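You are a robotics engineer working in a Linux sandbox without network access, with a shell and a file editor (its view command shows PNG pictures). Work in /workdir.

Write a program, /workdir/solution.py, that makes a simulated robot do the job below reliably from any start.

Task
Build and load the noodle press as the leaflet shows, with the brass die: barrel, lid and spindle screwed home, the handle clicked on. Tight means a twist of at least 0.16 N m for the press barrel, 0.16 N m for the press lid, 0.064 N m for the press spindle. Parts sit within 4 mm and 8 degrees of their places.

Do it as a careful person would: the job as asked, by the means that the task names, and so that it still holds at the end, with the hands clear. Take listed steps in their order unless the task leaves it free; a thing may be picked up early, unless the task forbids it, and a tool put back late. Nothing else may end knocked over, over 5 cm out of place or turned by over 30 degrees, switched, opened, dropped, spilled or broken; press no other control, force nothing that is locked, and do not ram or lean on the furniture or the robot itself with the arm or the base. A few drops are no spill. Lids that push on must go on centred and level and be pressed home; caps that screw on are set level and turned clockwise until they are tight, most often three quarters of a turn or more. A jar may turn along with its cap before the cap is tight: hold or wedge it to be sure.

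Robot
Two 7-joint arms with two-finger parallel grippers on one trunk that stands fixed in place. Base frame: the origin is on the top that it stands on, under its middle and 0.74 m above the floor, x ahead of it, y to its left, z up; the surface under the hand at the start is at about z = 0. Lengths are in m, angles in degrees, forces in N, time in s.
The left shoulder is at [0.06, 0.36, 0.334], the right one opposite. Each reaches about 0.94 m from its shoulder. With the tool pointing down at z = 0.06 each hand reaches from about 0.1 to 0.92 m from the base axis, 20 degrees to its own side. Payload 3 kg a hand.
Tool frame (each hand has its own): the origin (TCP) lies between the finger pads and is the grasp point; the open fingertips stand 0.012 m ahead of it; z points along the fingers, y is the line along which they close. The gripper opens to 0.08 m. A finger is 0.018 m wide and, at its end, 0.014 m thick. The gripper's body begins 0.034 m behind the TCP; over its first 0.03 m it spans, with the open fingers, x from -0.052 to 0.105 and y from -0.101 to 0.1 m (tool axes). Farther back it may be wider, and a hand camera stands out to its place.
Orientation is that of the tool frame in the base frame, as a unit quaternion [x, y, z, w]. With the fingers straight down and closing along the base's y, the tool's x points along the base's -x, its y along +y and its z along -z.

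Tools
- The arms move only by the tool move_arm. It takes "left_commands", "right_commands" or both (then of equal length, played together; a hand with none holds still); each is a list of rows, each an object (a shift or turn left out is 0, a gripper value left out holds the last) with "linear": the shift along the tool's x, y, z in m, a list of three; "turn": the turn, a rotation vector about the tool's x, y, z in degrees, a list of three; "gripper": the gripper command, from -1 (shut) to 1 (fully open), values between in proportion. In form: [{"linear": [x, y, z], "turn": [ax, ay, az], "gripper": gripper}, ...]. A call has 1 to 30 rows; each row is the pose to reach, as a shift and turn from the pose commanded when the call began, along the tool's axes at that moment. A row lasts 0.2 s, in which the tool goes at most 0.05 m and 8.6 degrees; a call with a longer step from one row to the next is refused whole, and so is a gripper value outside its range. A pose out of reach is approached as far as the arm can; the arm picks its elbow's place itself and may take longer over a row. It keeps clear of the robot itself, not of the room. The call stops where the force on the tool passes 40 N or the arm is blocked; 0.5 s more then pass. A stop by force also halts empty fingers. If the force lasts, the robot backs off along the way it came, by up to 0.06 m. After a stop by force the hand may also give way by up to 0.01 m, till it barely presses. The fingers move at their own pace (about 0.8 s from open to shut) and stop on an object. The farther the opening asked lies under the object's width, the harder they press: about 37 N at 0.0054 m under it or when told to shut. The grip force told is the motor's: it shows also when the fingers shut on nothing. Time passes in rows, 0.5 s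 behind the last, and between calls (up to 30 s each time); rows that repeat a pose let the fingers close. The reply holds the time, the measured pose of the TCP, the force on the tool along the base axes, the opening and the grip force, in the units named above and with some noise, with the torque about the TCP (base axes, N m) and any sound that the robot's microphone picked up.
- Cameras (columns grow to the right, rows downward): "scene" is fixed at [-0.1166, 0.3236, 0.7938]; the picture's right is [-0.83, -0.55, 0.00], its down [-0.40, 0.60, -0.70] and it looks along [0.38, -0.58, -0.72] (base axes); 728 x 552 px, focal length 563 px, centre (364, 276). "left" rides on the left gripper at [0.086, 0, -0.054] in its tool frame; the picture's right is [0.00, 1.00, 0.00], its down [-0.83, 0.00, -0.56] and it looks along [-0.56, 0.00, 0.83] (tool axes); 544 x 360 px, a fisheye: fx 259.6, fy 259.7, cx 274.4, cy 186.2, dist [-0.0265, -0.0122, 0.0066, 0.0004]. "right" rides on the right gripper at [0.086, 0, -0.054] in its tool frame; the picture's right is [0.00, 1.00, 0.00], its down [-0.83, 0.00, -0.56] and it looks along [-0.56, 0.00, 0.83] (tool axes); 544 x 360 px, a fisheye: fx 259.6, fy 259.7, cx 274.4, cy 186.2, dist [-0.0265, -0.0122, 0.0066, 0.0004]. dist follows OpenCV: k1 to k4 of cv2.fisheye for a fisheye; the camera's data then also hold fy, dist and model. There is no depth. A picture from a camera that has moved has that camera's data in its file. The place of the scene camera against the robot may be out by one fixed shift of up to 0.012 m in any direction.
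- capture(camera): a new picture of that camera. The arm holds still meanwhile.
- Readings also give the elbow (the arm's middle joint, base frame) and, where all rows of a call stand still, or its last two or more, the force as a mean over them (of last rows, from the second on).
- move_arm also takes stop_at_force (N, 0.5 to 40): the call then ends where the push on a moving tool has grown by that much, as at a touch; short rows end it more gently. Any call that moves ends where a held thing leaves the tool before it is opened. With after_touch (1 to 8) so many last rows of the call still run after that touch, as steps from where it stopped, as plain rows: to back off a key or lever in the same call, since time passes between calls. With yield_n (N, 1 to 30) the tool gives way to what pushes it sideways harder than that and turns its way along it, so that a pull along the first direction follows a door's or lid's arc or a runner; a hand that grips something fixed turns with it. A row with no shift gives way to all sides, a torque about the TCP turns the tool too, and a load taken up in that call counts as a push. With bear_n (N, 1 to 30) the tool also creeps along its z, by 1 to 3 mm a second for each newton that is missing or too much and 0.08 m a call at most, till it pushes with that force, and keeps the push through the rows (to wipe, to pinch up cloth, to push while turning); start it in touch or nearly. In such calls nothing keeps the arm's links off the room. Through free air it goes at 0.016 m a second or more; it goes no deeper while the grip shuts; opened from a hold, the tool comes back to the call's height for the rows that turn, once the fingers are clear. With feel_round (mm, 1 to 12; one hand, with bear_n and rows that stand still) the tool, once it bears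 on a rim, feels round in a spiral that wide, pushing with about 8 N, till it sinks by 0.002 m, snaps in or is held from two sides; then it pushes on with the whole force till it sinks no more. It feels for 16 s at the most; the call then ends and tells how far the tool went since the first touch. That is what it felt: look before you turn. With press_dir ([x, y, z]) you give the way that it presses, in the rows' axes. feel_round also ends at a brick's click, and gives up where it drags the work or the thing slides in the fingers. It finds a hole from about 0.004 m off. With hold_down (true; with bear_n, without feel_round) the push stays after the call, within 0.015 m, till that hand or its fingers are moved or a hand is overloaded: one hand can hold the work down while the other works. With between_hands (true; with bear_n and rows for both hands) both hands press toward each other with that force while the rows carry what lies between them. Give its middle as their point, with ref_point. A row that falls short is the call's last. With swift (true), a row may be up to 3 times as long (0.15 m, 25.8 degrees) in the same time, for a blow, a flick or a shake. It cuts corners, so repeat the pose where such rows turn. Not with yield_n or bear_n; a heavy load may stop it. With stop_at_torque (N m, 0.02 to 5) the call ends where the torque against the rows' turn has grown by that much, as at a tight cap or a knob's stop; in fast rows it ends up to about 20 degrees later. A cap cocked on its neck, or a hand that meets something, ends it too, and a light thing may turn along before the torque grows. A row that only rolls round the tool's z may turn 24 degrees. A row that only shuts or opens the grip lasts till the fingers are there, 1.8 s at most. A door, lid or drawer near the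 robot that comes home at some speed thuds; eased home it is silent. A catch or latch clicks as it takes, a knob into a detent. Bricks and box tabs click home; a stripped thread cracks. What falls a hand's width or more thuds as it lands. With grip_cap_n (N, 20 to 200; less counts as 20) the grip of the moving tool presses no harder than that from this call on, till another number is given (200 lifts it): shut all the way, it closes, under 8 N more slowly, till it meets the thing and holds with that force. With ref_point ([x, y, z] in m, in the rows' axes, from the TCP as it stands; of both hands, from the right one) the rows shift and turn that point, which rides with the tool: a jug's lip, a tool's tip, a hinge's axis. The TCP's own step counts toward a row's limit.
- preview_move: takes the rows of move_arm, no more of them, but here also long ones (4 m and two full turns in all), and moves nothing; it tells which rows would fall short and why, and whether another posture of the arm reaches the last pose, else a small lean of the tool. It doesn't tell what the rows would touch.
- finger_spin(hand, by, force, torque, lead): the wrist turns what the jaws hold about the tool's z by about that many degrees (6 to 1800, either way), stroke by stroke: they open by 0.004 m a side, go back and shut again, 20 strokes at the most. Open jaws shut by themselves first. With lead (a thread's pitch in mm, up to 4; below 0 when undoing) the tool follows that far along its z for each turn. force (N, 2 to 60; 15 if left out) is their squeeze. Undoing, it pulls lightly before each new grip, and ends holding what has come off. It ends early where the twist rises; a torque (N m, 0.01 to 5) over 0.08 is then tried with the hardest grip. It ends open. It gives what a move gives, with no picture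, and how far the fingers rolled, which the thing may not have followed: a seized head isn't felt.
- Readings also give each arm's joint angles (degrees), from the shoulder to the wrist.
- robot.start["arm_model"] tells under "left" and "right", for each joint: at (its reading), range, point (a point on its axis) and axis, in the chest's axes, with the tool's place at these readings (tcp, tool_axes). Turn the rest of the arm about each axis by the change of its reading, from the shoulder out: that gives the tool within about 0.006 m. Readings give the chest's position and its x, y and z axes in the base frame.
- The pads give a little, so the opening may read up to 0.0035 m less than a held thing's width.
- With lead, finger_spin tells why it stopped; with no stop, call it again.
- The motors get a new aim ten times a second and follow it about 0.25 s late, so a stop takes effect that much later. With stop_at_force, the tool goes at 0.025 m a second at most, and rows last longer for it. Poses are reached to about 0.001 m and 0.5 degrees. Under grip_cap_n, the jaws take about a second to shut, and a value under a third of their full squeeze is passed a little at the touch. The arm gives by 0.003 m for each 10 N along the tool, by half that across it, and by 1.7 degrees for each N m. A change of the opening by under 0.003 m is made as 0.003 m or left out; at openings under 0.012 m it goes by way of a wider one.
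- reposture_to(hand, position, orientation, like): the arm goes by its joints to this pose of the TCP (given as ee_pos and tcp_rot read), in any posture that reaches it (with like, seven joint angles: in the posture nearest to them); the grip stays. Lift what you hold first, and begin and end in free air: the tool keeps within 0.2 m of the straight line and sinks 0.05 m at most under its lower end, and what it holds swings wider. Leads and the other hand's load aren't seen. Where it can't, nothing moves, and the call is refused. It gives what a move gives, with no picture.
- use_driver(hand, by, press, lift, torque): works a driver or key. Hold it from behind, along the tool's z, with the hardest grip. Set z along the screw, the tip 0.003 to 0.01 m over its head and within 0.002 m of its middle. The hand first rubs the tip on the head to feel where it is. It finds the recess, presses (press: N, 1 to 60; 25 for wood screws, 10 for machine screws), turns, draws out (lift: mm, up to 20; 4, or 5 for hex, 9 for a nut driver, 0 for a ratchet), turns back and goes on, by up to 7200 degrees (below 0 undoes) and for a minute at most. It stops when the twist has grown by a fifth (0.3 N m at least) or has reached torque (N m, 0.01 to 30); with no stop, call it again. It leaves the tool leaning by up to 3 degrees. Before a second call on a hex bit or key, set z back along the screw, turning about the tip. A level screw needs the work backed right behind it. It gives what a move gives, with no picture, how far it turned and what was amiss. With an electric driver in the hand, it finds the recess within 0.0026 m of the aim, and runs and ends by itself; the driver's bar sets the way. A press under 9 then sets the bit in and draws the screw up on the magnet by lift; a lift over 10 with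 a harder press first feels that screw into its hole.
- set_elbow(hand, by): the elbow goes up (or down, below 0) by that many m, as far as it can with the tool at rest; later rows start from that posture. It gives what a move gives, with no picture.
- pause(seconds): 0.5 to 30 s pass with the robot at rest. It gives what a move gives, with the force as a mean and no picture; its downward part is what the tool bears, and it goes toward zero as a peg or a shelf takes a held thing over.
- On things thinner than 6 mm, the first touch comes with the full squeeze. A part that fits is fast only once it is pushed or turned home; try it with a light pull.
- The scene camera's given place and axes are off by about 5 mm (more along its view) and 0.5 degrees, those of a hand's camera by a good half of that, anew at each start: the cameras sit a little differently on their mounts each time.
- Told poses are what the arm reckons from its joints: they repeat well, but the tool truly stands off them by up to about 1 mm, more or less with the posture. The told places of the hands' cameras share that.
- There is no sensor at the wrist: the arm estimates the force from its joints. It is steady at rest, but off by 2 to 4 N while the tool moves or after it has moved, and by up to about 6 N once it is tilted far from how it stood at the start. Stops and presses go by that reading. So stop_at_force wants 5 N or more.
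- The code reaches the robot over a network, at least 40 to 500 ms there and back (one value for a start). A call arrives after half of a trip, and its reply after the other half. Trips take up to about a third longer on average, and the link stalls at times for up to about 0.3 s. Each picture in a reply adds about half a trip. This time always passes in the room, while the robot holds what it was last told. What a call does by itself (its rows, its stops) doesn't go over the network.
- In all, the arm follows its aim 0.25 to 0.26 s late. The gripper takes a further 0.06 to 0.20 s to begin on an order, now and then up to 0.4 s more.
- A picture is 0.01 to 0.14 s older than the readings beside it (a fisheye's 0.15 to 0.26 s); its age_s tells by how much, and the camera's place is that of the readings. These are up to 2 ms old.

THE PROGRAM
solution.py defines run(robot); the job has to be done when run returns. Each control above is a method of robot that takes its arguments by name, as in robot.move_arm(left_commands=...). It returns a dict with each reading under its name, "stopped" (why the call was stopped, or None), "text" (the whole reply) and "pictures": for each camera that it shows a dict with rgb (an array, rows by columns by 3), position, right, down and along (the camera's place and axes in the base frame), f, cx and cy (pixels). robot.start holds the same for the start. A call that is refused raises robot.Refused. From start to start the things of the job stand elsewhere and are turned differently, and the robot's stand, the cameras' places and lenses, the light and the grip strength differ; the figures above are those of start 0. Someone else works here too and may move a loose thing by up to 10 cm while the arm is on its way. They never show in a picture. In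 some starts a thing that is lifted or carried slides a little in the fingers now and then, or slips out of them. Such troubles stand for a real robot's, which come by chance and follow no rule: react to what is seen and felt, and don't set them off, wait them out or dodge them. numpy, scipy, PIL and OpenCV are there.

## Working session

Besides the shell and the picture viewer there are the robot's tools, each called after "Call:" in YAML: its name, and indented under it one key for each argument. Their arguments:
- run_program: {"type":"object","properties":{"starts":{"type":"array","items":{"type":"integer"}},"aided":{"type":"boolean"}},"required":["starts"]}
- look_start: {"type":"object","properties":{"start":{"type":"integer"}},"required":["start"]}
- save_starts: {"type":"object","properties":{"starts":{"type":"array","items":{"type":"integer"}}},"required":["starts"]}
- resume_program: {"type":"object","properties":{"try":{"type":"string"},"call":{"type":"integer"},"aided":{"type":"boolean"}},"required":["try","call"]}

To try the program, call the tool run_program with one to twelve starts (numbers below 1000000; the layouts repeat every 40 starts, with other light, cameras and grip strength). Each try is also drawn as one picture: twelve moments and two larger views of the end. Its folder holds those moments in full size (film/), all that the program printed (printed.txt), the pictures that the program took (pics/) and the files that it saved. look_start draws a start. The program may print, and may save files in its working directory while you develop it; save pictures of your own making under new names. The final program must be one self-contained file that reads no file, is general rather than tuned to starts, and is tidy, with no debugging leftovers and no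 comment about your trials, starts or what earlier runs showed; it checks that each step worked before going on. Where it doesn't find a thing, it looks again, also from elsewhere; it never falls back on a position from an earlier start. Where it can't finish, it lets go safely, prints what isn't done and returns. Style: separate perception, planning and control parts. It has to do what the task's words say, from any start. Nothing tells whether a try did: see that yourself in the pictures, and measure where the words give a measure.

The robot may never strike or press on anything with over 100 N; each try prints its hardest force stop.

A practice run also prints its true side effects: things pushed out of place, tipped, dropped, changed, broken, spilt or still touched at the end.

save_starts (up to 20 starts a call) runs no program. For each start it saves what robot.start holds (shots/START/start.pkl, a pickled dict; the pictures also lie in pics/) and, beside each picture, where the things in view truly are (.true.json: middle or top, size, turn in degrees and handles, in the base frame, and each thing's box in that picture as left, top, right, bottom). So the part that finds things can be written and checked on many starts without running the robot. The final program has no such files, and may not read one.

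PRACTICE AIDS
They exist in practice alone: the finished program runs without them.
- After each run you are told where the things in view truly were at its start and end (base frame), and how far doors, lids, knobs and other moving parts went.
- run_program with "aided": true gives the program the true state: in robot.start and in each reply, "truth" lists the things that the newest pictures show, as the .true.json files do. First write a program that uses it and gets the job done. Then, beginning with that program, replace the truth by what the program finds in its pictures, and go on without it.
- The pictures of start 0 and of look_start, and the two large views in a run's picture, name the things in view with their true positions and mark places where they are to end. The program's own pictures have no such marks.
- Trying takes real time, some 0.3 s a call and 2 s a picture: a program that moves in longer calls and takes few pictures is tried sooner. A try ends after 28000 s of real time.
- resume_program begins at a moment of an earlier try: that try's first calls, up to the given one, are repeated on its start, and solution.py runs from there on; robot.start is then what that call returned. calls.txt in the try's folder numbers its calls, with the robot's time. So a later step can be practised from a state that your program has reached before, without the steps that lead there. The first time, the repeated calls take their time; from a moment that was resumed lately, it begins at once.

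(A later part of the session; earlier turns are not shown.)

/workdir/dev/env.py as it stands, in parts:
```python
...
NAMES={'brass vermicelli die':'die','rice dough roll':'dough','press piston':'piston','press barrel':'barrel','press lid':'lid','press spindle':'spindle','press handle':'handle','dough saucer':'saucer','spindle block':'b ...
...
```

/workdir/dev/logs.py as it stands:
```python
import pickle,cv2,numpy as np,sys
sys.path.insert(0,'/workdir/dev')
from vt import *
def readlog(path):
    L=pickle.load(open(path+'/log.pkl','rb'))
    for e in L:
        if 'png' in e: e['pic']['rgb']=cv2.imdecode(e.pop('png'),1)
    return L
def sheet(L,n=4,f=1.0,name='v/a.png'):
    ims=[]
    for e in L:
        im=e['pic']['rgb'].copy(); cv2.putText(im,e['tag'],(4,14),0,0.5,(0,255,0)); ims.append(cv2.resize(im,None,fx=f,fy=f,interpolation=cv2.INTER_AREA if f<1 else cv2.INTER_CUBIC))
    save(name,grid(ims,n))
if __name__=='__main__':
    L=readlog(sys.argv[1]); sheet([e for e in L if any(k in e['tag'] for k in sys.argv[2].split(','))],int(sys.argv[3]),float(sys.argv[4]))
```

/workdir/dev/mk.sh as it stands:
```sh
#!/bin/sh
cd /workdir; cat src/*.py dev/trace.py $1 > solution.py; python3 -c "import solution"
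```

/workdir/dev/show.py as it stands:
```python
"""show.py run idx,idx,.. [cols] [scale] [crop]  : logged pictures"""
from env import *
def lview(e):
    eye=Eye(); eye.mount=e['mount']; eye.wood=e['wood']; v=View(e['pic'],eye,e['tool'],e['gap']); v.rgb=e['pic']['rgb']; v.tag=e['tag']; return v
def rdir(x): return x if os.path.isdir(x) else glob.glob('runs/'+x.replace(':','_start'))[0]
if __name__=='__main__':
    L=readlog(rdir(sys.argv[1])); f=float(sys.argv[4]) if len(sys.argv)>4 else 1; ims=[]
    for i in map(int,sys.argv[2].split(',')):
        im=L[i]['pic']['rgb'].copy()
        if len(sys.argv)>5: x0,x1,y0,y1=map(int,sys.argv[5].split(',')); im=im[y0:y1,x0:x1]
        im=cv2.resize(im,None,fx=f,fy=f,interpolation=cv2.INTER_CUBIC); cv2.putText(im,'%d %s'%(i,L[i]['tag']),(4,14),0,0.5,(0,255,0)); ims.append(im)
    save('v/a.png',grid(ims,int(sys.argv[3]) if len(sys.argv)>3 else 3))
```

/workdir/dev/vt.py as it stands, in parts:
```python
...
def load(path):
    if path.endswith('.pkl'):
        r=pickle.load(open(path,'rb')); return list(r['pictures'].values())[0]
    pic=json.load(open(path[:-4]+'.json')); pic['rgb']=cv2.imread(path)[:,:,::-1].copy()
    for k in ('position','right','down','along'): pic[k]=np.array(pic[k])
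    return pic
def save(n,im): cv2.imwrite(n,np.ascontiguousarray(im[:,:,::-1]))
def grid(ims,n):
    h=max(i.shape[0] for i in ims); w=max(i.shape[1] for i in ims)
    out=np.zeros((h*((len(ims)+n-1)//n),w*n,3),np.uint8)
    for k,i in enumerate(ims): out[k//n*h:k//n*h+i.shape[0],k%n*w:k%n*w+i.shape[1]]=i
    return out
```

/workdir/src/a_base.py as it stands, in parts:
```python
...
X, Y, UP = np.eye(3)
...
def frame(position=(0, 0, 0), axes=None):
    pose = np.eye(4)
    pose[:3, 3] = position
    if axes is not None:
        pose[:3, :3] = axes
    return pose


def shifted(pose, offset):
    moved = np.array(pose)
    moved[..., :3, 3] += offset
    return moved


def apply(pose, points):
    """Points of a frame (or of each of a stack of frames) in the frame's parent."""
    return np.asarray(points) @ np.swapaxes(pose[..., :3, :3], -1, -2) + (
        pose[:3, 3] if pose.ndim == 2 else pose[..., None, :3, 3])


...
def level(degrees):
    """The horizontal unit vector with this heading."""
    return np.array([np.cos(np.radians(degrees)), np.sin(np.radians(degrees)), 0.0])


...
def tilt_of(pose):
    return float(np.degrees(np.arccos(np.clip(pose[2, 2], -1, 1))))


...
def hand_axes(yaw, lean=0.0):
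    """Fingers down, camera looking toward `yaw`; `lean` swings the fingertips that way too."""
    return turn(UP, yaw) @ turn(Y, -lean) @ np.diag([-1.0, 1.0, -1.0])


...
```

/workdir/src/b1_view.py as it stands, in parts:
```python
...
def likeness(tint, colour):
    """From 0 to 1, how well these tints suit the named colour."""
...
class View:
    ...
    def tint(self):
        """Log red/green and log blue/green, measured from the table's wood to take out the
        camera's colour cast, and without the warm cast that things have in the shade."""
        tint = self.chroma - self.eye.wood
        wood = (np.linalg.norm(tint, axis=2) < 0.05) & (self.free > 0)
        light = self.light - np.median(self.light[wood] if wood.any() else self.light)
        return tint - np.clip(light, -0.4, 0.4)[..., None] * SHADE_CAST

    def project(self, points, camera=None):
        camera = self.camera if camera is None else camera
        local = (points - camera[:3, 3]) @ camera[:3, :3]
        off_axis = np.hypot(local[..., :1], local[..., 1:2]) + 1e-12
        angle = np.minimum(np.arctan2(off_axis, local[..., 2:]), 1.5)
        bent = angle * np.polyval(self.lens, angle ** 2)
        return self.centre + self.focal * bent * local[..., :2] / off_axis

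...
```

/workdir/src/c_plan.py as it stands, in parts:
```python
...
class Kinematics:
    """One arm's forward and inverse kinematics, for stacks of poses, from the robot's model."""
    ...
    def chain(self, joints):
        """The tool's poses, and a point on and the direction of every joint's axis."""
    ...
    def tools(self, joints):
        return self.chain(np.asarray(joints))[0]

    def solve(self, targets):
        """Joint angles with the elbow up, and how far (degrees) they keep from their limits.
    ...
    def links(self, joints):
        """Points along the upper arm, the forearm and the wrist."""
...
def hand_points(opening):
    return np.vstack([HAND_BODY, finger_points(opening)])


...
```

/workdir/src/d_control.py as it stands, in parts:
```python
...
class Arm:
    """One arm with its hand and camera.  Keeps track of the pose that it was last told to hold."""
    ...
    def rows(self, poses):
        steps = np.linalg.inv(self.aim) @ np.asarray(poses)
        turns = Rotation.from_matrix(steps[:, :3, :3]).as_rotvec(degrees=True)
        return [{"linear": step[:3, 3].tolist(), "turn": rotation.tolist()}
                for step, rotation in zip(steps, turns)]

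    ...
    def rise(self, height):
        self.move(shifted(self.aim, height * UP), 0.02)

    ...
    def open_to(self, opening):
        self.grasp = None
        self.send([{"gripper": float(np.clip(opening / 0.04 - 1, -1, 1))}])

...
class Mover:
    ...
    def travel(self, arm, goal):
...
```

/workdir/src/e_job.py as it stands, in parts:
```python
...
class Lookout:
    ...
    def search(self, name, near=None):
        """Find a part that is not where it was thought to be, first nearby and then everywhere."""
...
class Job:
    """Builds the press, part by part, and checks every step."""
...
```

Call:
run_program:
  starts: [0,1,3,19]
  aided: true

```text
start 0: the program ran to its end; ended at 1997 s after 1028 calls; force stops 0; side effects: none; picture: runs/030_start0/film.png
truly, at the start (base frame, m): brass vermicelli die middle [0.134, 0.054, 0.007], turned -128.0 degrees; rice dough roll middle [0.38, 0.066, 0.034], turned 111.0 degrees; press piston middle [0.14, -0.108, 0.012], turned 167.0 degrees; press barrel middle [0.367, -0.062, 0.027], turned 86.0 degrees; press lid middle [0.225, -0.331, 0.019], turned 156.0 degrees; press spindle middle [0.353, -0.299, 0.056], turned -58.0 degrees; press handle middle [0.439, -0.402, 0.012], turned 172.0 degrees; leaflet middle [0.583, -0.124, 0.133], turned -91.0 degrees; dough saucer middle [0.38, 0.066, 0.007], turned 111.0 degrees; spindle block middle [0.353, -0.299, 0.015], turned 122.0 degrees
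truly, at the end (base frame, m): brass vermicelli die middle [0.31, -0.16, 0.074], turned -113.0 degrees; rice dough roll middle [0.38, 0.066, 0.034], turned 111.0 degrees; press piston middle [0.14, -0.108, 0.012], turned 167.0 degrees; press barrel middle [0.367, -0.062, 0.027], turned 86.0 degrees; press lid middle [0.225, -0.331, 0.019], turned 156.0 degrees; press spindle middle [0.353, -0.299, 0.056], turned -58.0 degrees; press handle middle [0.439, -0.402, 0.012], turned 172.0 degrees
Trying again, as the barrel is not to be seen.
Trying again, as the barrel is not to be seen.
Trying again, as the barrel is not to be seen.
Trying again, as the barrel is not to be seen.
Trying again, as the barrel is not to be seen.
Trying again, as the barrel is not to be seen.
Trying again, as the barrel is not to be seen.
Trying again, as the barrel is not to be seen.
Trying again, as the barrel is not to be seen.
Stopped, as the barrel could not be fitted.
Not fitted: barrel, dough, piston, lid, spindle, handle.

start 1: the program ran to its end; ended at 718 s after 286 calls; force stops 0; side effects: none; picture: runs/030_start1/film.png
truly, at the start (base frame, m): brass vermicelli die middle [0.235, -0.04, 0.007], turned 38.0 degrees; rice dough roll middle [0.373, 0.428, 0.034], turned 103.0 degrees; press piston middle [0.448, -0.112, 0.012], turned -172.0 degrees; press barrel middle [0.345, 0.285, 0.027], turned -50.0 degrees; press lid middle [0.471, 0.045, 0.019], turned 99.0 degrees; press spindle middle [0.347, 0.014, 0.056], turned -95.0 degrees; press handle middle [0.265, -0.148, 0.012], turned 149.0 degrees; leaflet middle [0.641, 0.077, 0.133], turned -92.0 degrees; dough saucer middle [0.373, 0.428, 0.007], turned 103.0 degrees; spindle block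 middle [0.347, 0.014, 0.015], turned 85.0 degrees
truly, at the end (base frame, m): press barrel middle [0.31, 0.14, 0.108], turned -180.0 degrees; press lid middle [0.31, 0.14, 0.162], turned -143.0 degrees; press spindle middle [0.31, 0.14, 0.217], turned -15.0 degrees; press handle middle [0.31, 0.14, 0.264], turned 90.0 degrees
The press is built and loaded.

start 3: the program ran to its end; ended at 991 s after 369 calls; force stops 0; side effects: none; picture: runs/030_start3/film.png
truly, at the start (base frame, m): brass vermicelli die middle [0.555, 0.203, 0.007], turned 120.0 degrees; rice dough roll middle [0.354, 0.221, 0.034], turned 100.0 degrees; press piston middle [0.391, -0.322, 0.012], turned 59.0 degrees; press barrel middle [0.196, -0.201, 0.027], turned 166.0 degrees; press lid middle [0.344, 0.032, 0.019], turned -91.0 degrees; press spindle middle [0.357, -0.193, 0.056], turned -87.0 degrees; press handle middle [0.228, -0.313, 0.012], turned -16.0 degrees; leaflet middle [0.593, -0.128, 0.133], turned -86.0 degrees; dough saucer middle [0.354, 0.221, 0.007], turned 100.0 degrees; spindle block middle [0.357, -0.193, 0.015], turned 93.0 degrees; steel ribbon die middle [0.26, 0.18, 0.007], turned -90.0 degrees; gas knob middle [0.475, 0.43, 0.014], turned -135.0 degrees
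truly, at the end (base frame, m): press barrel middle [0.31, -0.06, 0.108], turned 16.0 degrees; press lid middle [0.31, -0.06, 0.162], turned -61.0 degrees; press spindle middle [0.31, -0.06, 0.217], turned 15.0 degrees; press handle middle [0.31, -0.06, 0.264], turned 90.0 degrees
The press is built and loaded.

start 19: the program ran to its end; ended at 556 s after 230 calls; force stops 0; side effects: np lid is still touched; picture: runs/030_start19/film.png
truly, at the start (base frame, m): brass vermicelli die middle [0.414, 0.212, 0.007], turned -55.0 degrees; rice dough roll middle [0.38, 0.521, 0.034], turned 117.0 degrees; press piston middle [0.411, 0.054, 0.012], turned 56.0 degrees; press barrel middle [0.278, 0.267, 0.027], turned 151.0 degrees; press lid middle [0.235, -0.163, 0.019], turned -156.0 degrees; press spindle middle [0.314, -0.007, 0.056], turned -110.0 degrees; press handle middle [0.149, 0.076, 0.012], turned -108.0 degrees; leaflet middle [0.598, 0.244, 0.133], turned -92.0 degrees; dough saucer middle [0.38, 0.521, 0.007], turned 117.0 degrees; spindle block middle [0.314, -0.007, 0.015], turned 70.0 degrees; gas knob middle [0.425, 0.68, 0.014], turned -135.0 degrees; steel ribbon die middle [0.21, 0.43, 0.007], turned -90.0 degrees; inner cap middle [0.34, 0.685, 0.007], turned -90.0 degrees; gas knob middle [0.425, 0.755, 0.014], turned -55.0 degrees
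truly, at the end (base frame, m): press piston middle [0.26, 0.19, 0.153], turned 176.0 degrees; press barrel middle [0.26, 0.19, 0.108], turned 21.0 degrees; press lid middle [0.234, -0.164, 0.094], turned -156.0 degrees; press spindle middle [0.314, -0.007, 0.056], turned -110.0 degrees; press handle middle [0.149, 0.076, 0.012], turned -108.0 degrees; spindle block middle [0.314, -0.007, 0.015], turned 70.0 degrees
Trying again, as the left arm did not get through: the arm fell short.
Trying again, as the left arm did not get through: the arm fell short.
Trying again, as the left arm did not get through: the arm fell short.
Trying again, as the left arm did not get through: the arm fell short.
Trying again, as the left arm did not get through: the arm fell short.
Trying again, as the left arm did not get through: the arm fell short.
Trying again, as the left arm did not get through: the arm fell short.
Trying again, as the left arm did not get through: the arm fell short.
Trying again, as the left arm did not get through: the arm fell short.
Stopped, as the lid could not be fitted.
The left arm stays where it is, as the left arm did not get through: the arm fell short.
Not fitted: lid, spindle, handle.
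```

```bash
cd /workdir; cat > dev/tr.sh <<'EOF'
#!/bin/sh
# tr.sh 030:1 [from] [to]
cut -c1-${W:-170} /workdir/runs/$(echo $1 | sed 's/:/_start/')/trace.txt | grep -v reposture | awk -v a=${2:-0} -v b=${3:-99999} '$1>=a && $1<=b'
EOF
chmod +x dev/tr.sh; dev/tr.sh 030:0 0 480; echo; dev/tr.sh 030:1
```

```text
  60.7  see 7 saucer 0.24 False (not in view)
  60.7  see 7 barrel 0.10 False err [-1.7, -6.7, 0.7] tilt 93/93
  60.7  see 7 dough 0.03 False err [-341.2, -73.1, -14.0] tilt 90/0
 124.2  see 15 saucer 0.15 False (not in view)
 124.2  see 15 barrel 0.07 False err [-329.4, 56.9, 0.7] tilt 93/93
 124.2  see 15 dough 0.02 False err [-346.0, -69.5, -14.0] tilt 90/0
 183.1  see 23 saucer 0.18 False (not in view)
 183.1  see 23 barrel 0.07 False err [-329.4, 56.9, 0.7] tilt 93/93
 183.1  see 23 dough 0.02 False err [-346.0, -69.7, -14.0] tilt 90/0
 219.8  press right [309.5, -160.1, -0.2] [-2.5, 3.2, -0.3]
 235.2    preview left hand would fall short: row 27, 28, 29, 30 (row 27: the arm would meet the robot's body; short by 0.003 m and 89.0 degrees; another posture of the a
 263.2  press left [309.1, -159.8, 0.0] [-0.1, 1.5, 3.9]
 263.2 FIT die
 263.2  plan die right press lean 15->15 open 0.062 cost 2.0 cpu 0.3
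 283.2  see 34 die 0.80 True err [-0.4, 0.7, 0.0] tilt 0/0
 294.4  gripped 35 0.73/1.00 moved [-0.2, -0.0, -0.0] 0.0 deg err [0.2, 0.0, 0.0] tilt 0/0 gap 0.0427 
 301.2  slide 36 0.65 [-0.2, 0.0, 0.2] 0.1 deg err [0.2, 0.1, -0.3] tilt 0/0 (before err [0.2, -0.0, -0.0] tilt 0/0)
 307.9   feel True to 0.0830 at [310.0, -160.3, 86.9] part z 0.0669 [0.4, -1.2, 1.1]
 311.0  on_press 37 0.72/0.93 moved [0.4, -0.0, -1.5] 0.0 deg err [-0.5, -0.1, 1.6] tilt 0/0 gap 0.0556 
 311.0 FIT barrel
 359.5  see 45 barrel 0.07 False err [-326.0, 60.3, 0.7] tilt 93/93
 411.0  see 53 barrel 0.09 False err [-326.0, 63.5, 0.7] tilt 93/93
 465.8  see 61 barrel 0.09 False err [-326.0, 63.5, 0.7] tilt 93/93
 465.8 TROUBLE the barrel is not to be seen
 465.8 RECOVER barrel [0.38, 0.5, 0.36]

  99.4  press right [309.6, 139.7, 0.4] [4.3, 0.5, 6.7]
 146.4  press left [309.4, 139.1, 0.1] [-3.4, 2.1, -3.9]
 146.4 FIT die
 146.4  plan die right press lean 0->0 open 0.062 cost 1.5 cpu 0.5
 166.7  see 18 die 0.80 True err [-0.4, 0.2, 0.0] tilt 0/0
 179.0  gripped 19 0.67/1.00 moved [-1.0, 0.0, -0.0] 0.0 deg err [0.0, 1.1, 0.0] tilt 0/0 gap 0.0433 
 184.8  slide 20 0.57 [0.1, 0.0, -0.1] 0.0 deg err [-0.6, 1.4, -0.1] tilt 0/0 (before err [-0.6, 1.4, -0.2] tilt 0/0)
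 192.7   feel True to 0.0808 at [310.1, 139.6, 87.2] part z 0.0694 [0.7, 2.0, -1.3]
 195.6  on_press 21 0.62/0.93 moved [0.0, -0.0, -1.2] 0.0 deg err [-0.4, 0.7, -0.8] tilt 0/7 gap 0.0562 
 195.6 FIT barrel
 195.6  plan barrel right press lean 15->78 open 0.069 cost 2.8 cpu 0.6
 200.1  see 22 barrel 0.37 True err [-0.8, 0.7, 0.7] tilt 93/93
 213.5  gripped 23 0.35/1.00 moved [-0.1, 0.0, 0.0] 0.0 deg err [-0.5, 1.0, 0.7] tilt 93/93 gap 0.0498 
 215.4    preview right hand would fall short: row 19, 20, 21, 22, 23, 24, 25, 26, 27, 28, 29 (row 19: the arm would meet the other arm; short by 0.011 m and 10.0 degrees
 223.2  slide 24 0.53 [-0.0, 0.0, -0.0] 0.1 deg err [-0.3, -0.6, -2.1] tilt 0/0 (before err [-0.3, -0.6, -2.1] tilt 0/0)
 227.9   feel True to 0.1070 at [308.7, 140.1, 109.5] part z 0.0665 [-2.0, 4.1, -2.9]
 294.6    finger_spin the twist at the wrist rose to the torque asked for  682.0
 294.6   spin right True [309.6, 140.2, 135.9]
 296.5  on_press 25 0.49/0.21 moved [0.0, -0.0, -1.5] 0.0 deg err [-0.4, -0.3, 1.5] tilt 0/0 gap 0.0650 
 296.5 FIT dough
 296.5  plan dough left press lean 15->15 open 0.058 cost 1.8 cpu 0.4
 314.1  see 26 dough 0.34 True err [-0.6, -0.4, 0.0] tilt 0/0
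 328.8    move_arm stopped in row 1 (left hand): the held thing left the tool; the commanded p  
 333.5   soft 0.0338 2.7
 340.3  slide 28 0.21 [0.9, 0.0, -0.5] 0.1 deg err [0.3, 1.3, 0.5] tilt 0/0 (before err [0.2, 0.6, -0.2] tilt 0/0)
 354.6   feel False to 0.1694 at [309.6, 138.5, 170.1] part z 0.1100 [-0.1, -0.3, -0.5]
 357.6  loaded True
 357.6 FIT piston
 357.6  plan piston right press lean 0->0 open 0.062 cost 1.5 cpu 0.4
 377.0  see 30 piston 0.79 True err [-0.0, 0.5, 0.0] tilt 0/0
 390.8  gripped 31 0.63/1.00 moved [0.1, 0.0, -0.0] 0.0 deg err [0.4, 0.1, 0.0] tilt 0/0 gap 0.0429 
 397.6  slide 32 0.73 [0.3, 0.0, -0.2] 0.3 deg err [-0.2, -0.3, 0.1] tilt 0/0 (before err [-0.3, 0.0, -0.1] tilt 1/0)
 405.0   feel False to 0.1680 at [309.6, 139.7, 168.1] part z 0.1421 [-1.7, 2.5, -2.0]
 408.1  on_press 33 0.66/0.90 moved [0.0, -0.0, -0.2] 0.0 deg err [-0.4, -0.3, 0.2] tilt 0/0 gap 0.0559 
 408.1 FIT lid
 408.1  plan lid right press lean 0->0 open 0.076 cost 1.6 cpu 0.4
 415.0  see 34 lid 0.53 True err [-0.0, -0.3, -0.5] tilt 0/0
 425.9  gripped 35 0.49/1.00 moved [0.3, -0.0, -0.0] 0.0 deg err [-0.4, -0.5, -0.5] tilt 0/0 gap 0.0578 
 434.7  slide 36 0.64 [0.2, 0.0, -0.0] 0.3 deg err [0.2, 0.2, 0.3] tilt 0/0 (before err [0.1, 0.4, 0.3] tilt 0/0)
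 440.7   feel True to 0.1651 at [310.1, 140.0, 169.3] part z 0.1492 [1.6, 0.8, -1.7]
 513.2    finger_spin the twist at the wrist rose to the torque asked for  715.0
 513.2   spin right True [311.1, 139.5, 163.1]
 515.1  on_press 37 0.63/0.78 moved [-0.0, 0.0, -0.9] 0.0 deg err [-0.4, -0.3, 0.4] tilt 0/0 gap 0.0730 
 515.1 FIT spindle
 515.1  plan spindle right press lean 0->0 open 0.038 cost 1.5 cpu 0.2
 520.0  see 38 spindle 0.41 True err [-0.1, 0.8, 0.0] tilt 0/0 yaw -6/-95.0
 520.0  plan spindle right press lean 0->0 open 0.038 cost 1.5 cpu 0.2
 523.8  see 39 spindle 0.42 True err [-0.5, 0.8, 0.0] tilt 0/0 yaw -6/-95.0
 532.9  gripped 40 0.46/1.00 moved [-1.8, 0.0, 0.0] 0.0 deg err [-1.2, 2.4, 0.0] tilt 0/0 yaw -6/-95.0 gap 0.0194 
 540.6  slide 41 0.41 [0.2, 0.0, -0.3] 2.2 deg err [-3.6, -0.7, 0.4] tilt 2/0 yaw 75/-15.0 (before err [-2.7, -0.5, 0.0] tilt 0/0 yaw 75/-15.0)
 540.6  hanging 41 0.51/1.00 moved [3.1, 0.4, 0.1] 2.1 deg err [-2.3, -0.5, 0.3] tilt 0/0 yaw 75/-15.0 gap 0.0194 (before err [-3.6, -0.7, 0.4] tilt 2/0 yaw 75/-15.0)
 544.4   feel True to 0.2546 at [309.8, 139.7, 258.5] part z 0.1786 [-2.4, 0.5, -0.6]
 551.0   orbit [311.9, 142.0, 177.0] [9.2, 7.3, 4.4]
 552.7   feel True to 0.2629 at [310.0, 140.3, 256.9] part z 0.1770 [0.2, 1.0, -1.1]
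 632.4    finger_spin the twist at the wrist rose to the torque asked for  932.0
 632.4   spin right True [310.0, 139.8, 249.0]
 634.2  on_press 42 0.55/0.81 moved [0.0, 0.0, -0.9] 1.7 deg err [-0.4, -0.3, 0.9] tilt 0/0 yaw 73/-15.0 gap 0.0312 
 634.2 FIT handle
 634.2  plan handle left press lean 0->0 open 0.044 cost 1.6 cpu 0.1
 654.0  see 43 handle 0.40 True err [-0.0, -0.8, -0.5] tilt 0/0 yaw 149/149.0
 664.0  gripped 44 0.32/1.00 moved [-2.7, 0.0, 0.0] 0.0 deg err [2.2, -0.5, -0.5] tilt 0/0 yaw 149/149.0 gap 0.0251 
 671.1  slide 45 0.31 [-0.2, 0.0, 0.2] 0.4 deg err [-0.1, -2.5, -0.5] tilt 0/0 yaw 90/90.0 (before err [-0.1, -2.3, -0.4] tilt 0/0 yaw 90/90.0)
 679.6   feel False to 0.2658 at [310.0, 141.8, 270.0] part z 0.2542 [-1.0, -2.5, 7.6]
 698.1    move_arm stopped in row 17 (left hand): the force on the tool changed by as much as  snap 
 698.1   feel True to 0.2500 at [309.8, 138.4, 268.8]  [-0.4, -1.2, 1.8]
 701.4   feel True to 0.2748 at [309.6, 138.5, 268.9]  [0.3, -1.6, 0.8]
 705.8  on_press 46 0.67/0.84 moved [-0.0, 0.0, -1.6] 0.2 deg err [-0.6, -0.9, 2.1] tilt 0/0 yaw 90/90.0 gap 0.0422 
 717.7 END
```

```bash
cd /workdir; W=330 dev/tr.sh 030:19 0 560 | head -75; grep reposture runs/030_start19/trace.txt | tail -3
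```

```text
 111.8  press right [260.2, 189.5, -0.2] [-3.3, -1.5, -3.1]
 127.5    preview left hand would fall short: row 27, 28, 29, 30 (row 27: the arm would meet the robot's body; short by 0.001 m and 48.0 degrees; another posture of the arm reaches the last pose)
 162.2  press left [261.6, 189.9, -2.4] [-1.6, -1.2, -2.8]
 162.2 FIT die
 162.2  plan die right press lean 0->0 open 0.062 cost 1.7 cpu 0.3
 184.8  see 18 die 0.77 True err [0.3, 0.4, 0.0] tilt 0/0
 200.1  gripped 19 0.73/1.00 moved [-0.5, 0.0, -0.0] 0.0 deg err [-0.6, 0.1, 0.0] tilt 0/0 gap 0.0429 
 206.7  slide 20 0.52 [-0.1, 0.0, 0.1] 0.2 deg err [-0.8, 0.1, -0.3] tilt 0/0 (before err [-0.8, 0.1, -0.2] tilt 0/0)
 212.1   feel True to 0.0819 at [260.1, 189.1, 88.9] part z 0.0700 [1.0, 0.0, -2.3]
 215.4  on_press 21 0.73/0.89 moved [0.0, -0.0, -1.4] 0.0 deg err [0.2, -0.5, 1.4] tilt 0/0 gap 0.0560 
 215.4 FIT barrel
 215.4  plan barrel NONE
 215.4  drag barrel right [279.5, 266.2, 70.8] [0.0, 60.0, 0.0] lean 0 cpu 1.4
 230.8   feel True to 0.0588 at [280.5, 266.1, 63.8]  [-0.1, 1.4, 0.4]
 236.0   wipe [280.8, 326.0, 64.2] [2.1, -0.5, 4.3]
 252.5  see 23 barrel 0.38 True err [-0.2, 0.0, -0.3] tilt 93/93
 252.5  plan barrel right press lean 15->78 open 0.061 cost 5.0 cpu 0.1
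 259.7  see 24 barrel 0.20 True err [-1.3, 0.6, -0.3] tilt 93/93
 276.8  gripped 25 0.31/1.00 moved [0.1, 0.0, 0.0] 0.0 deg err [-0.9, 0.1, -0.3] tilt 93/93 gap 0.0502 
 287.9  slide 26 0.24 [-0.0, 0.0, -0.1] 0.1 deg err [-0.3, -0.3, 1.3] tilt 0/1 (before err [-0.4, -0.3, 1.2] tilt 0/1)
 295.7   feel True to 0.1225 at [259.6, 190.0, 128.1] part z 0.0696 [2.7, -0.7, 2.1]
 374.2    finger_spin the twist at the wrist rose to the torque asked for  708.0
 374.2   spin right True [260.2, 189.7, 137.3]
 376.2  on_press 27 0.50/0.35 moved [0.0, 0.0, -0.2] 0.0 deg err [0.2, -0.5, 0.2] tilt 0/0 gap 0.0650 
 376.2 FIT dough
 376.2  plan dough left press lean 30->30 open 0.058 cost 2.3 cpu 0.4
 399.4  see 28 dough 0.32 True err [2.3, 0.9, 0.0] tilt 0/0
 416.8   soft 0.0349 2.7
 424.7  slide 30 0.23 [0.2, 0.0, -0.4] 0.4 deg err [0.1, 1.3, 0.5] tilt 0/0 (before err [0.1, 1.1, 0.1] tilt 0/0)
 440.2   feel False to 0.1707 at [261.6, 189.2, 171.4] part z 0.1107 [1.3, 2.4, -1.5]
 463.5  loaded True
 463.5 FIT piston
 463.5  plan piston right press lean 0->0 open 0.062 cost 1.6 cpu 0.4
 468.6  see 32 piston 0.77 True err [0.2, -0.2, 0.0] tilt 0/0
 481.7  gripped 33 0.68/1.00 moved [-1.3, 0.0, 0.0] 0.0 deg err [0.5, -0.3, 0.0] tilt 0/0 gap 0.0429 
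 491.3  slide 34 0.68 [0.5, 0.0, -0.4] 0.5 deg err [-1.0, 0.2, 0.4] tilt 1/1 (before err [-1.3, 0.8, 0.1] tilt 0/1)
 501.1   feel False to 0.1691 at [260.1, 189.1, 169.4] part z 0.1423 [-2.0, 2.7, 0.5]
 504.4  on_press 35 0.68/0.89 moved [0.0, -0.0, 0.9] 0.0 deg err [0.2, -0.5, -0.9] tilt 0/0 gap 0.0557 
 504.4 FIT lid
 504.4  plan lid left press lean 30->30 open 0.076 cost 2.3 cpu 0.6
 529.5  see 36 lid 0.37 True err [2.1, 0.1, -0.5] tilt 0/0
 541.5  gripped 37 0.46/1.00 moved [0.6, 0.0, 0.3] 0.0 deg err [2.7, 0.6, -0.5] tilt 0/0 gap 0.0586 
 543.9    preview left hand would fall short: row 3, 4, 5, 6, 7, 8, 9 (row 3: the arm would meet the other arm; short by 0.039 m and 0.0 degrees; another posture of the arm reaches the last pose)
 545.6 TROUBLE the left arm did not get through: the arm fell short
 545.6 RECOVER lid [0.237, -0.163, 0.098]
 546.8 TROUBLE the left arm did not get through: the arm fell short
 546.8 RECOVER lid [0.237, -0.163, 0.098]
 547.8 TROUBLE the left arm did not get through: the arm fell short
 547.8 RECOVER lid [0.237, -0.163, 0.098]
 548.9 TROUBLE the left arm did not get through: the arm fell short
 548.9 RECOVER lid [0.237, -0.163, 0.098]
 550.0 TROUBLE the left arm did not get through: the arm fell short
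 550.0 RECOVER lid [0.237, -0.163, 0.098]
 551.0 TROUBLE the left arm did not get through: the arm fell short
 551.0 RECOVER lid [0.237, -0.163, 0.098]
 552.1 TROUBLE the left arm did not get through: the arm fell short
 552.1 RECOVER lid [0.237, -0.163, 0.098]
 553.1 TROUBLE the left arm did not get through: the arm fell short
 553.1 RECOVER lid [0.237, -0.163, 0.098]
 554.2 TROUBLE the left arm did not get through: the arm fell short
 554.2 TROUBLE the lid could not be fitted
 555.3 TROUBLE the left arm did not get through: the arm fell short
 555.3 END
 133.9    reposture left [0.28, 0.19, 0.3] from [-12.0, -33.0, -1.0, 147.0, -0.0, 66.0, -12.0] to [32.0, -40.0, -0.0, 158.0, 8.0, 75.0, -151.0] got [34.0, -40.0, -1.0, 158.0, 8.0, 74.0, -150.0] 4.3s
```

```bash
cd /workdir; cat > /tmp/t.py <<'EOF'
import sys; sys.path.insert(0,'dev')
from show import *
L=readlog(rdir('030:0')); ims=[]
W={e['arm']:e['wood'] for e in L[:34]}
for i in (0,1,4):
    e=L[i]; e['wood']=W[e['arm']]; v=lview(e); print(e['arm'],e['wood'])
    ims.append(np.vstack([v.rgb,(255*np.dstack([likeness(v.tint,c) for c in('cream','wood','steel')])).astype(np.uint8)]))
    for t in e['truth']:
        if t['name'] in NAMES:
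            px=v.project(np.array([t['centre']]))[0].round().astype(int)
            if 5<px[0]<539 and 5<px[1]<355: print('  ',NAMES[t['name']],np.median(v.tint[px[1]-3:px[1]+4,px[0]-3:px[0]+4].reshape(-1,2),0))
save('v/a.png',grid(ims,3))
L=readlog(rdir('030:19')); st=pickle.load(open('shots/19/start.pkl','rb')); K={n:Kinematics(st,n) for n in('left','right')}
e=L[37]; print(e['joints'],e['tool'][:3,3])
j,_=K['left'].solve(shifted(e['tool'],.07*UP)[None]); print(j)
print(K['left'].chain(j)[1][0],K['left'].links(j)[0][-1]); print(K['right'].chain(Arm.PARKED[None])[1][0],K['right'].tools([Arm.PARKED])[0][:3,3])
EOF
python3 /tmp/t.py
```

```text
left [ 0.1483 -0.2544]
   die [ 0.1315 -0.5779]
   dough [-0.0567  0.1069]
   piston [-0.5269  0.7618]
   barrel [-0.0904  0.1944]
   lid [0.9466 0.1711]
   spindle [0.0342 0.0531]
   handle [-0.0462  0.1128]
   leaflet [-0.0703  0.1616]
   saucer [-0.0573  0.1079]
   ribbon [-0.0955  0.1942]
   block [ 0.1065 -0.0919]
left [ 0.1483 -0.2544]
   die [ 0.1242 -0.5807]
   dough [-0.0422  0.088 ]
   piston [-0.0435  0.1149]
   barrel [-0.0744  0.1665]
   saucer [-0.0394  0.0945]
   ribbon [-0.0971  0.2205]
   leaflet [-0.0997  0.2148]
right [ 0.1713 -0.2667]
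   die [ 0.1294 -0.5732]
   dough [-0.0377  0.0809]
   piston [-0.4655  0.7187]
   barrel [-0.095  0.196]
   saucer [-0.0402  0.0903]
   ribbon [-0.0917  0.2221]
   leaflet [-0.0751  0.1807]
[ 45.9  41.5  32.6 116.9 -71.8  54.9 -35.2] [ 0.2371 -0.1626  0.0224]
[[ 77.4356  25.7483  -0.1599 122.4543 -46.5589  43.6702 -50.3112]]
[[ 0.06    0.3599  0.334 ]
 [ 0.06    0.3599  0.334 ]
 [ 0.0899  0.2259  0.6187]
 [ 0.1062  0.1535  0.5828]
 [ 0.1665 -0.1123  0.2999]
 [ 0.1665 -0.1123  0.2999]
 [ 0.1886 -0.1758  0.1789]] [ 0.1367 -0.19    0.2713]
[[ 0.06   -0.3601  0.334 ]
 [ 0.06   -0.3601  0.334 ]
 [-0.098  -0.3601  0.6077]
 [-0.098  -0.4426  0.6077]
 [-0.071  -0.8316  0.561 ]
 [-0.071  -0.8316  0.561 ]
 [-0.0525 -0.9229  0.4585]] [-0.049  -0.9272  0.3587]
```

View /workdir/v/a.png

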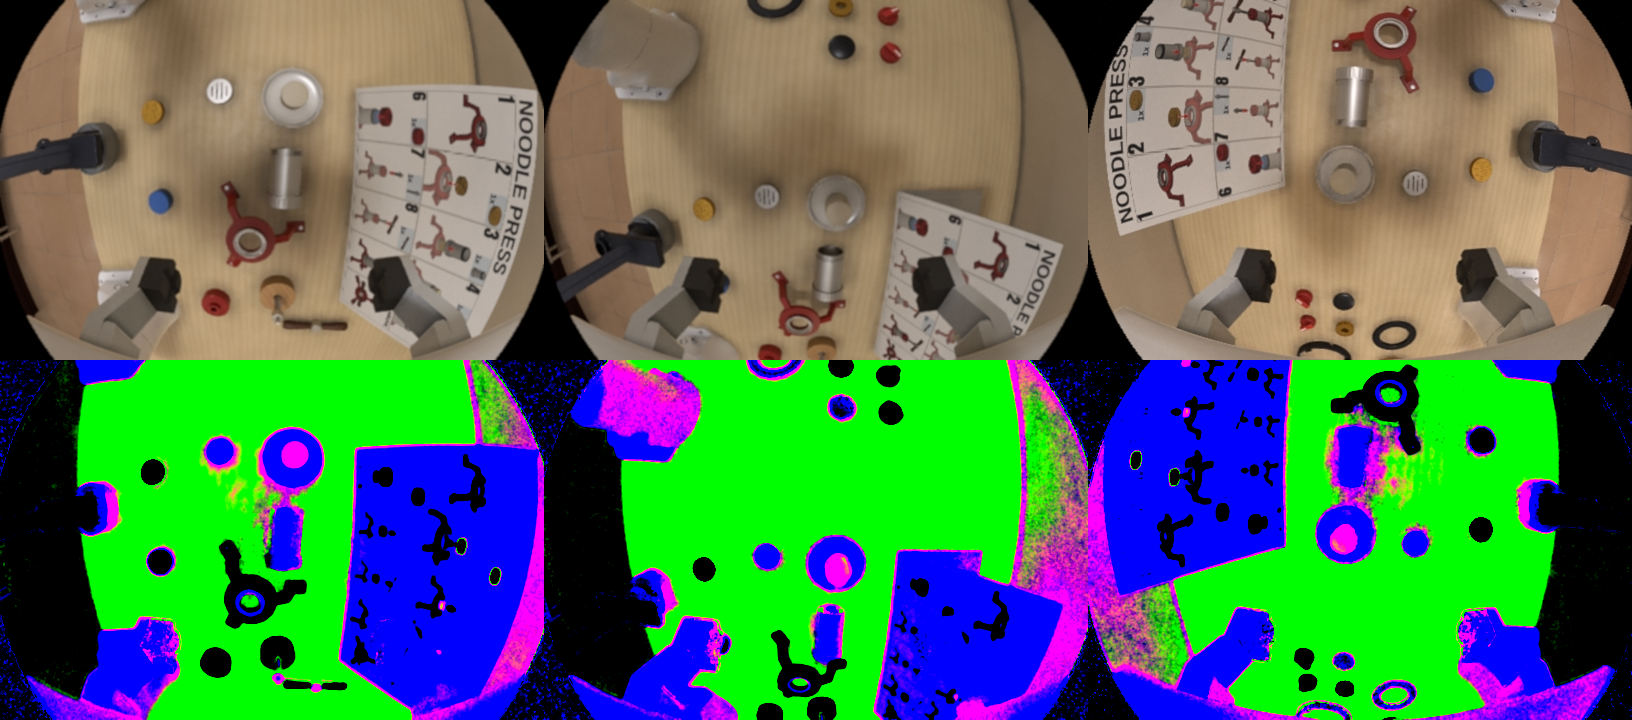

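```bash
cd /workdir; cat > dev/x_probe.py <<'EOF'
import re
def run(robot):
    J=Job(robot); _J['job']=J; L,R=J.arms; rng=np.random.default_rng(0); out=[]
    for a in J.arms: a.open_to(.08); a.rise(max(.36-a.aim[2,3],0))
    J.mover.travel(L,frame((.42,0.05,.36),hand_axes(-45)))
    for i in range(420):
        z=rng.choice([.03,.1,.17,.25,.35]); yaw=rng.uniform(-200,110); lean=rng.choice([0,0,-30,30,45,60,-45,80])
        tgt=np.array([(.06,-.36),(.06,-.36),(0,0)][i%3]); ang=rng.uniform(20,80) if i%3<2 else rng.uniform(-60,30)
        P=[frame((*(tgt+d*level(ang)[:2]),z),hand_axes(yaw,lean)) for d in np.linspace(.42,.09,23)]
        j,m=L.kinematics.solve(np.array(P))
        if m[0]<5: continue
        way=list(L.kinematics.tools(np.linspace(L.joints,j[0],8)[1:]))+P
        try: t=robot.preview_move(left_commands=L.rows(way))['text']
        except robot.Refused as e: continue
        out.append((P,j,m,t))
    pickle.dump(out,open('probe.pkl','wb'))
EOF
dev/mk.sh dev/x_probe.py
```

```text
(no output)
```

Call:
run_program:
  starts: [19]
  aided: true

```text
start 19: the program ran to its end; ended at 118 s after 285 calls; force stops 0; side effects: none; picture: runs/031_start19/film.png
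truly, at the start (base frame, m): brass vermicelli die middle [0.414, 0.212, 0.007], turned -55.0 degrees; rice dough roll middle [0.38, 0.521, 0.034], turned 117.0 degrees; press piston middle [0.411, 0.054, 0.012], turned 56.0 degrees; press barrel middle [0.278, 0.267, 0.027], turned 151.0 degrees; press lid middle [0.235, -0.163, 0.019], turned -156.0 degrees; press spindle middle [0.314, -0.007, 0.056], turned -110.0 degrees; press handle middle [0.149, 0.076, 0.012], turned -108.0 degrees; leaflet middle [0.598, 0.244, 0.133], turned -92.0 degrees; dough saucer middle [0.38, 0.521, 0.007], turned 117.0 degrees; spindle block middle [0.314, -0.007, 0.015], turned 70.0 degrees; gas knob middle [0.425, 0.68, 0.014], turned -135.0 degrees; steel ribbon die middle [0.21, 0.43, 0.007], turned -90.0 degrees; inner cap middle [0.34, 0.685, 0.007], turned -90.0 degrees; gas knob middle [0.425, 0.755, 0.014], turned -55.0 degrees
truly, at the end (base frame, m): brass vermicelli die middle [0.414, 0.212, 0.007], turned -55.0 degrees; rice dough roll middle [0.38, 0.521, 0.034], turned 117.0 degrees; press piston middle [0.411, 0.054, 0.012], turned 56.0 degrees; press barrel middle [0.278, 0.267, 0.027], turned 151.0 degrees; press lid middle [0.235, -0.163, 0.019], turned -156.0 degrees; press spindle middle [0.314, -0.007, 0.056], turned -110.0 degrees; press handle middle [0.149, 0.076, 0.012], turned -108.0 degrees; spindle block middle [0.314, -0.007, 0.015], turned 70.0 degrees; leaflet middle [0.598, 0.244, 0.133], turned -92.0 degrees
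```

```bash
cd /workdir; cat > dev/q14.py <<'EOF'
from env import *
import re
D=pickle.load(open('runs/031_start19/probe.pkl','rb')); st=pickle.load(open('shots/19/start.pkl','rb')); K=Kinematics(st,'left'); KR=Kinematics(st,'right')
print(len(D)); print(D[0][3][:400]); rows=[]
sh=np.array([.06,-.36,.334]); up=KR.chain(Arm.PARKED[None])[1][0][2]
def seg(p,a,b):
    t=np.clip((p-a)@(b-a)/((b-a)@(b-a)),0,1); return np.linalg.norm(p-a-t[...,None]*(b-a),axis=-1)
import collections; cnt=collections.Counter()
for P,j,m,t in D:
    x=re.search(r'\(row (\d+): ([^;]*);',t)
    k=int(x.group(1))-8 if x else 23; why=x.group(2) if x else 'none'; cnt[why,k<1]+=1
    if k<1 or 'meet' not in why: continue
    tool=P[k]; H=apply(tool,hand_points(.08)); Ln=K.links(j[k][None])[0]
    near='other' if 'other' in why else 'body'
    if near=='other':
        f=lambda p:np.minimum(seg(p,sh*(1,1,0),sh),seg(p,sh,up))
    else: f=lambda p:seg(p,np.zeros(3),UP)
    rows.append((near,tool[2,3],180-tilt_of(tool),f(H).min(),H[np.argmin(f(H)),2],f(Ln).min(),np.argmin(f(Ln)),Ln[np.argmin(f(Ln)),2],f(tool[:3,3][None])[0],m[k],*tool[:2,3]))
print(cnt)
for r in sorted(rows,key=lambda r:(r[0],-r[5])):
    if r[9]>0: print('%s z %.2f lean %2.0f hand %.3f@%.2f link %.3f #%d@%.2f tcp %.3f m %.0f  (%.2f %.2f)'%r)
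EOF
python3 dev/q14.py > /tmp/o; head -3 /tmp/o | cut -c1-700; grep -c ^other /tmp/o; grep ^other /tmp/o | awk 'NR<=14||NR%6==0';  grep -c ^body /tmp/o; grep ^body /tmp/o | awk 'NR<=8||NR%4==0'
```

```text
276
left hand would fall short: row 28, 29, 30 (row 28: the arm would meet the other arm; short by 0.014 m and 0.0 degrees; no clear posture reaches the last pose from here)
Counter({('the arm would meet the other arm', False): 126, ('none', False): 66, ("the arm would meet the robot's body", False): 65, ("the arm would meet the robot's body", True): 12, ('the arm would meet the other arm', True): 2, ('joint 1, 2, 5 at its end (1 is at the shoulder)', True): 1, ('joint 2, 7 at its end (1 is at the shoulder)', True): 1, ('joint 1, 2, 7 at its end (1 is at the shoulder)', False): 1, ('joint 7 at its end (1 is at the shoulder)', True): 1, ('joint 4 at its end (1 is at the shoulder)', False): 1})
115
other z 0.35 lean 60 hand 0.130@0.35 link 0.336 #8@0.45 tcp 0.181 m 7  (0.18 -0.22)
other z 0.35 lean 60 hand 0.116@0.35 link 0.328 #8@0.45 tcp 0.166 m 7  (0.19 -0.25)
other z 0.35 lean 45 hand 0.125@0.35 link 0.321 #8@0.50 tcp 0.166 m 33  (0.15 -0.22)
other z 0.35 lean 45 hand 0.118@0.35 link 0.317 #8@0.50 tcp 0.136 m 74  (0.12 -0.24)
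other z 0.35 lean 60 hand 0.109@0.35 link 0.316 #7@0.48 tcp 0.136 m 73  (0.17 -0.29)
other z 0.35 lean 60 hand 0.114@0.38 link 0.311 #8@0.45 tcp 0.181 m 10  (0.22 -0.28)
other z 0.35 lean 30 hand 0.144@0.34 link 0.305 #8@0.53 tcp 0.166 m 58  (0.13 -0.21)
other z 0.35 lean 30 hand 0.116@0.39 link 0.300 #8@0.53 tcp 0.196 m 53  (0.11 -0.17)
other z 0.35 lean 45 hand 0.081@0.35 link 0.296 #8@0.50 tcp 0.121 m 66  (0.12 -0.26)
other z 0.35 lean 80 hand 0.092@0.36 link 0.293 #8@0.39 tcp 0.151 m 35  (0.14 -0.24)
other z 0.35 lean 30 hand 0.115@0.34 link 0.290 #8@0.53 tcp 0.151 m 79  (0.10 -0.21)
other z 0.35 lean 45 hand 0.073@0.35 link 0.289 #8@0.50 tcp 0.121 m 34  (0.15 -0.28)
other z 0.35 lean 60 hand 0.081@0.35 link 0.285 #7@0.48 tcp 0.121 m 66  (0.17 -0.31)
other z 0.35 lean 45 hand 0.081@0.35 link 0.284 #8@0.50 tcp 0.136 m 35  (0.15 -0.26)
other z 0.25 lean 30 hand 0.122@0.29 link 0.276 #8@0.43 tcp 0.195 m 44  (0.17 -0.20)
other z 0.25 lean 45 hand 0.103@0.25 link 0.262 #7@0.41 tcp 0.120 m 47  (0.12 -0.26)
other z 0.17 lean 60 hand 0.066@0.17 link 0.258 #8@0.27 tcp 0.120 m 61  (0.11 -0.25)
other z 0.25 lean 45 hand 0.096@0.29 link 0.252 #8@0.40 tcp 0.195 m 23  (0.24 -0.29)
other z 0.35 lean 30 hand 0.114@0.43 link 0.233 #8@0.53 tcp 0.211 m 38  (0.20 -0.20)
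other z 0.17 lean 45 hand 0.066@0.17 link 0.228 #7@0.35 tcp 0.090 m 72  (0.10 -0.28)
other z 0.17 lean 45 hand 0.053@0.27 link 0.220 #7@0.35 tcp 0.090 m 48  (0.13 -0.31)
other z 0.25 lean  0 hand 0.107@0.32 link 0.215 #8@0.46 tcp 0.180 m 46  (0.20 -0.25)
other z 0.25 lean 30 hand 0.078@0.33 link 0.199 #8@0.43 tcp 0.195 m 37  (0.21 -0.24)
other z 0.25 lean 45 hand 0.114@0.35 link 0.190 #8@0.40 tcp 0.255 m 60  (0.14 -0.12)
other z 0.25 lean  0 hand 0.097@0.29 link 0.186 #8@0.46 tcp 0.150 m 68  (0.16 -0.25)
other z 0.17 lean 45 hand 0.130@0.27 link 0.182 #8@0.32 tcp 0.270 m 80  (0.26 -0.18)
other z 0.35 lean 60 hand 0.067@0.39 link 0.173 #8@0.45 tcp 0.196 m 8  (0.24 -0.28)
other z 0.10 lean 30 hand 0.137@0.24 link 0.169 #8@0.28 tcp 0.270 m 70  (0.26 -0.17)
other z 0.17 lean  0 hand 0.056@0.24 link 0.156 #8@0.38 tcp 0.150 m 34  (0.19 -0.28)
other z 0.10 lean 45 hand 0.103@0.20 link 0.149 #8@0.25 tcp 0.240 m 64  (0.11 -0.12)
other z 0.10 lean 45 hand 0.104@0.20 link 0.124 #8@0.25 tcp 0.270 m 57  (0.27 -0.19)
50
body z 0.17 lean 60 hand 0.315@0.20 link 0.265 #3@0.54 tcp 0.405 m 13  (0.40 0.02)
body z 0.10 lean 80 hand 0.222@0.12 link 0.264 #7@0.19 tcp 0.347 m 9  (0.17 -0.30)
body z 0.03 lean 45 hand 0.212@0.13 link 0.260 #6@0.19 tcp 0.350 m 12  (0.18 -0.30)
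body z 0.10 lean 45 hand 0.159@0.20 link 0.186 #5@0.36 tcp 0.300 m 4  (0.14 -0.27)
body z 0.10 lean 60 hand 0.111@0.17 link 0.182 #7@0.13 tcp 0.259 m 7  (0.09 -0.24)
body z 0.10 lean 45 hand 0.262@0.14 link 0.181 #3@0.49 tcp 0.320 m 44  (0.16 -0.27)
body z 0.10 lean 45 hand 0.301@0.14 link 0.180 #3@0.44 tcp 0.347 m 28  (0.18 -0.30)
body z 0.03 lean 45 hand 0.296@0.13 link 0.179 #3@0.39 tcp 0.334 m 22  (0.19 -0.28)
body z 0.10 lean 45 hand 0.279@0.20 link 0.171 #3@0.43 tcp 0.314 m 21  (0.21 -0.23)
body z 0.10 lean 30 hand 0.212@0.21 link 0.162 #4@0.49 tcp 0.272 m 63  (0.17 -0.21)
body z 0.10 lean  0 hand 0.269@0.17 link 0.154 #4@0.48 tcp 0.369 m 60  (0.24 -0.28)
body z 0.03 lean 45 hand 0.033@0.05 link 0.145 #6@0.33 tcp 0.135 m 75  (0.12 0.06)
body z 0.03 lean 30 hand 0.189@0.07 link 0.142 #4@0.45 tcp 0.284 m 60  (0.15 -0.24)
body z 0.03 lean  0 hand 0.228@0.09 link 0.134 #4@0.46 tcp 0.295 m 61  (0.18 -0.23)
body z 0.03 lean 45 hand 0.176@0.13 link 0.124 #4@0.44 tcp 0.297 m 58  (0.12 -0.27)
body z 0.03 lean  0 hand 0.163@0.09 link 0.115 #5@0.39 tcp 0.263 m 29  (0.15 -0.22)
body z 0.17 lean  0 hand 0.007@0.22 link 0.090 #8@0.38 tcp 0.090 m 18  (0.09 0.00)
body z 0.25 lean 30 hand 0.047@0.33 link 0.055 #7@0.45 tcp 0.163 m 71  (0.11 -0.12)
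```

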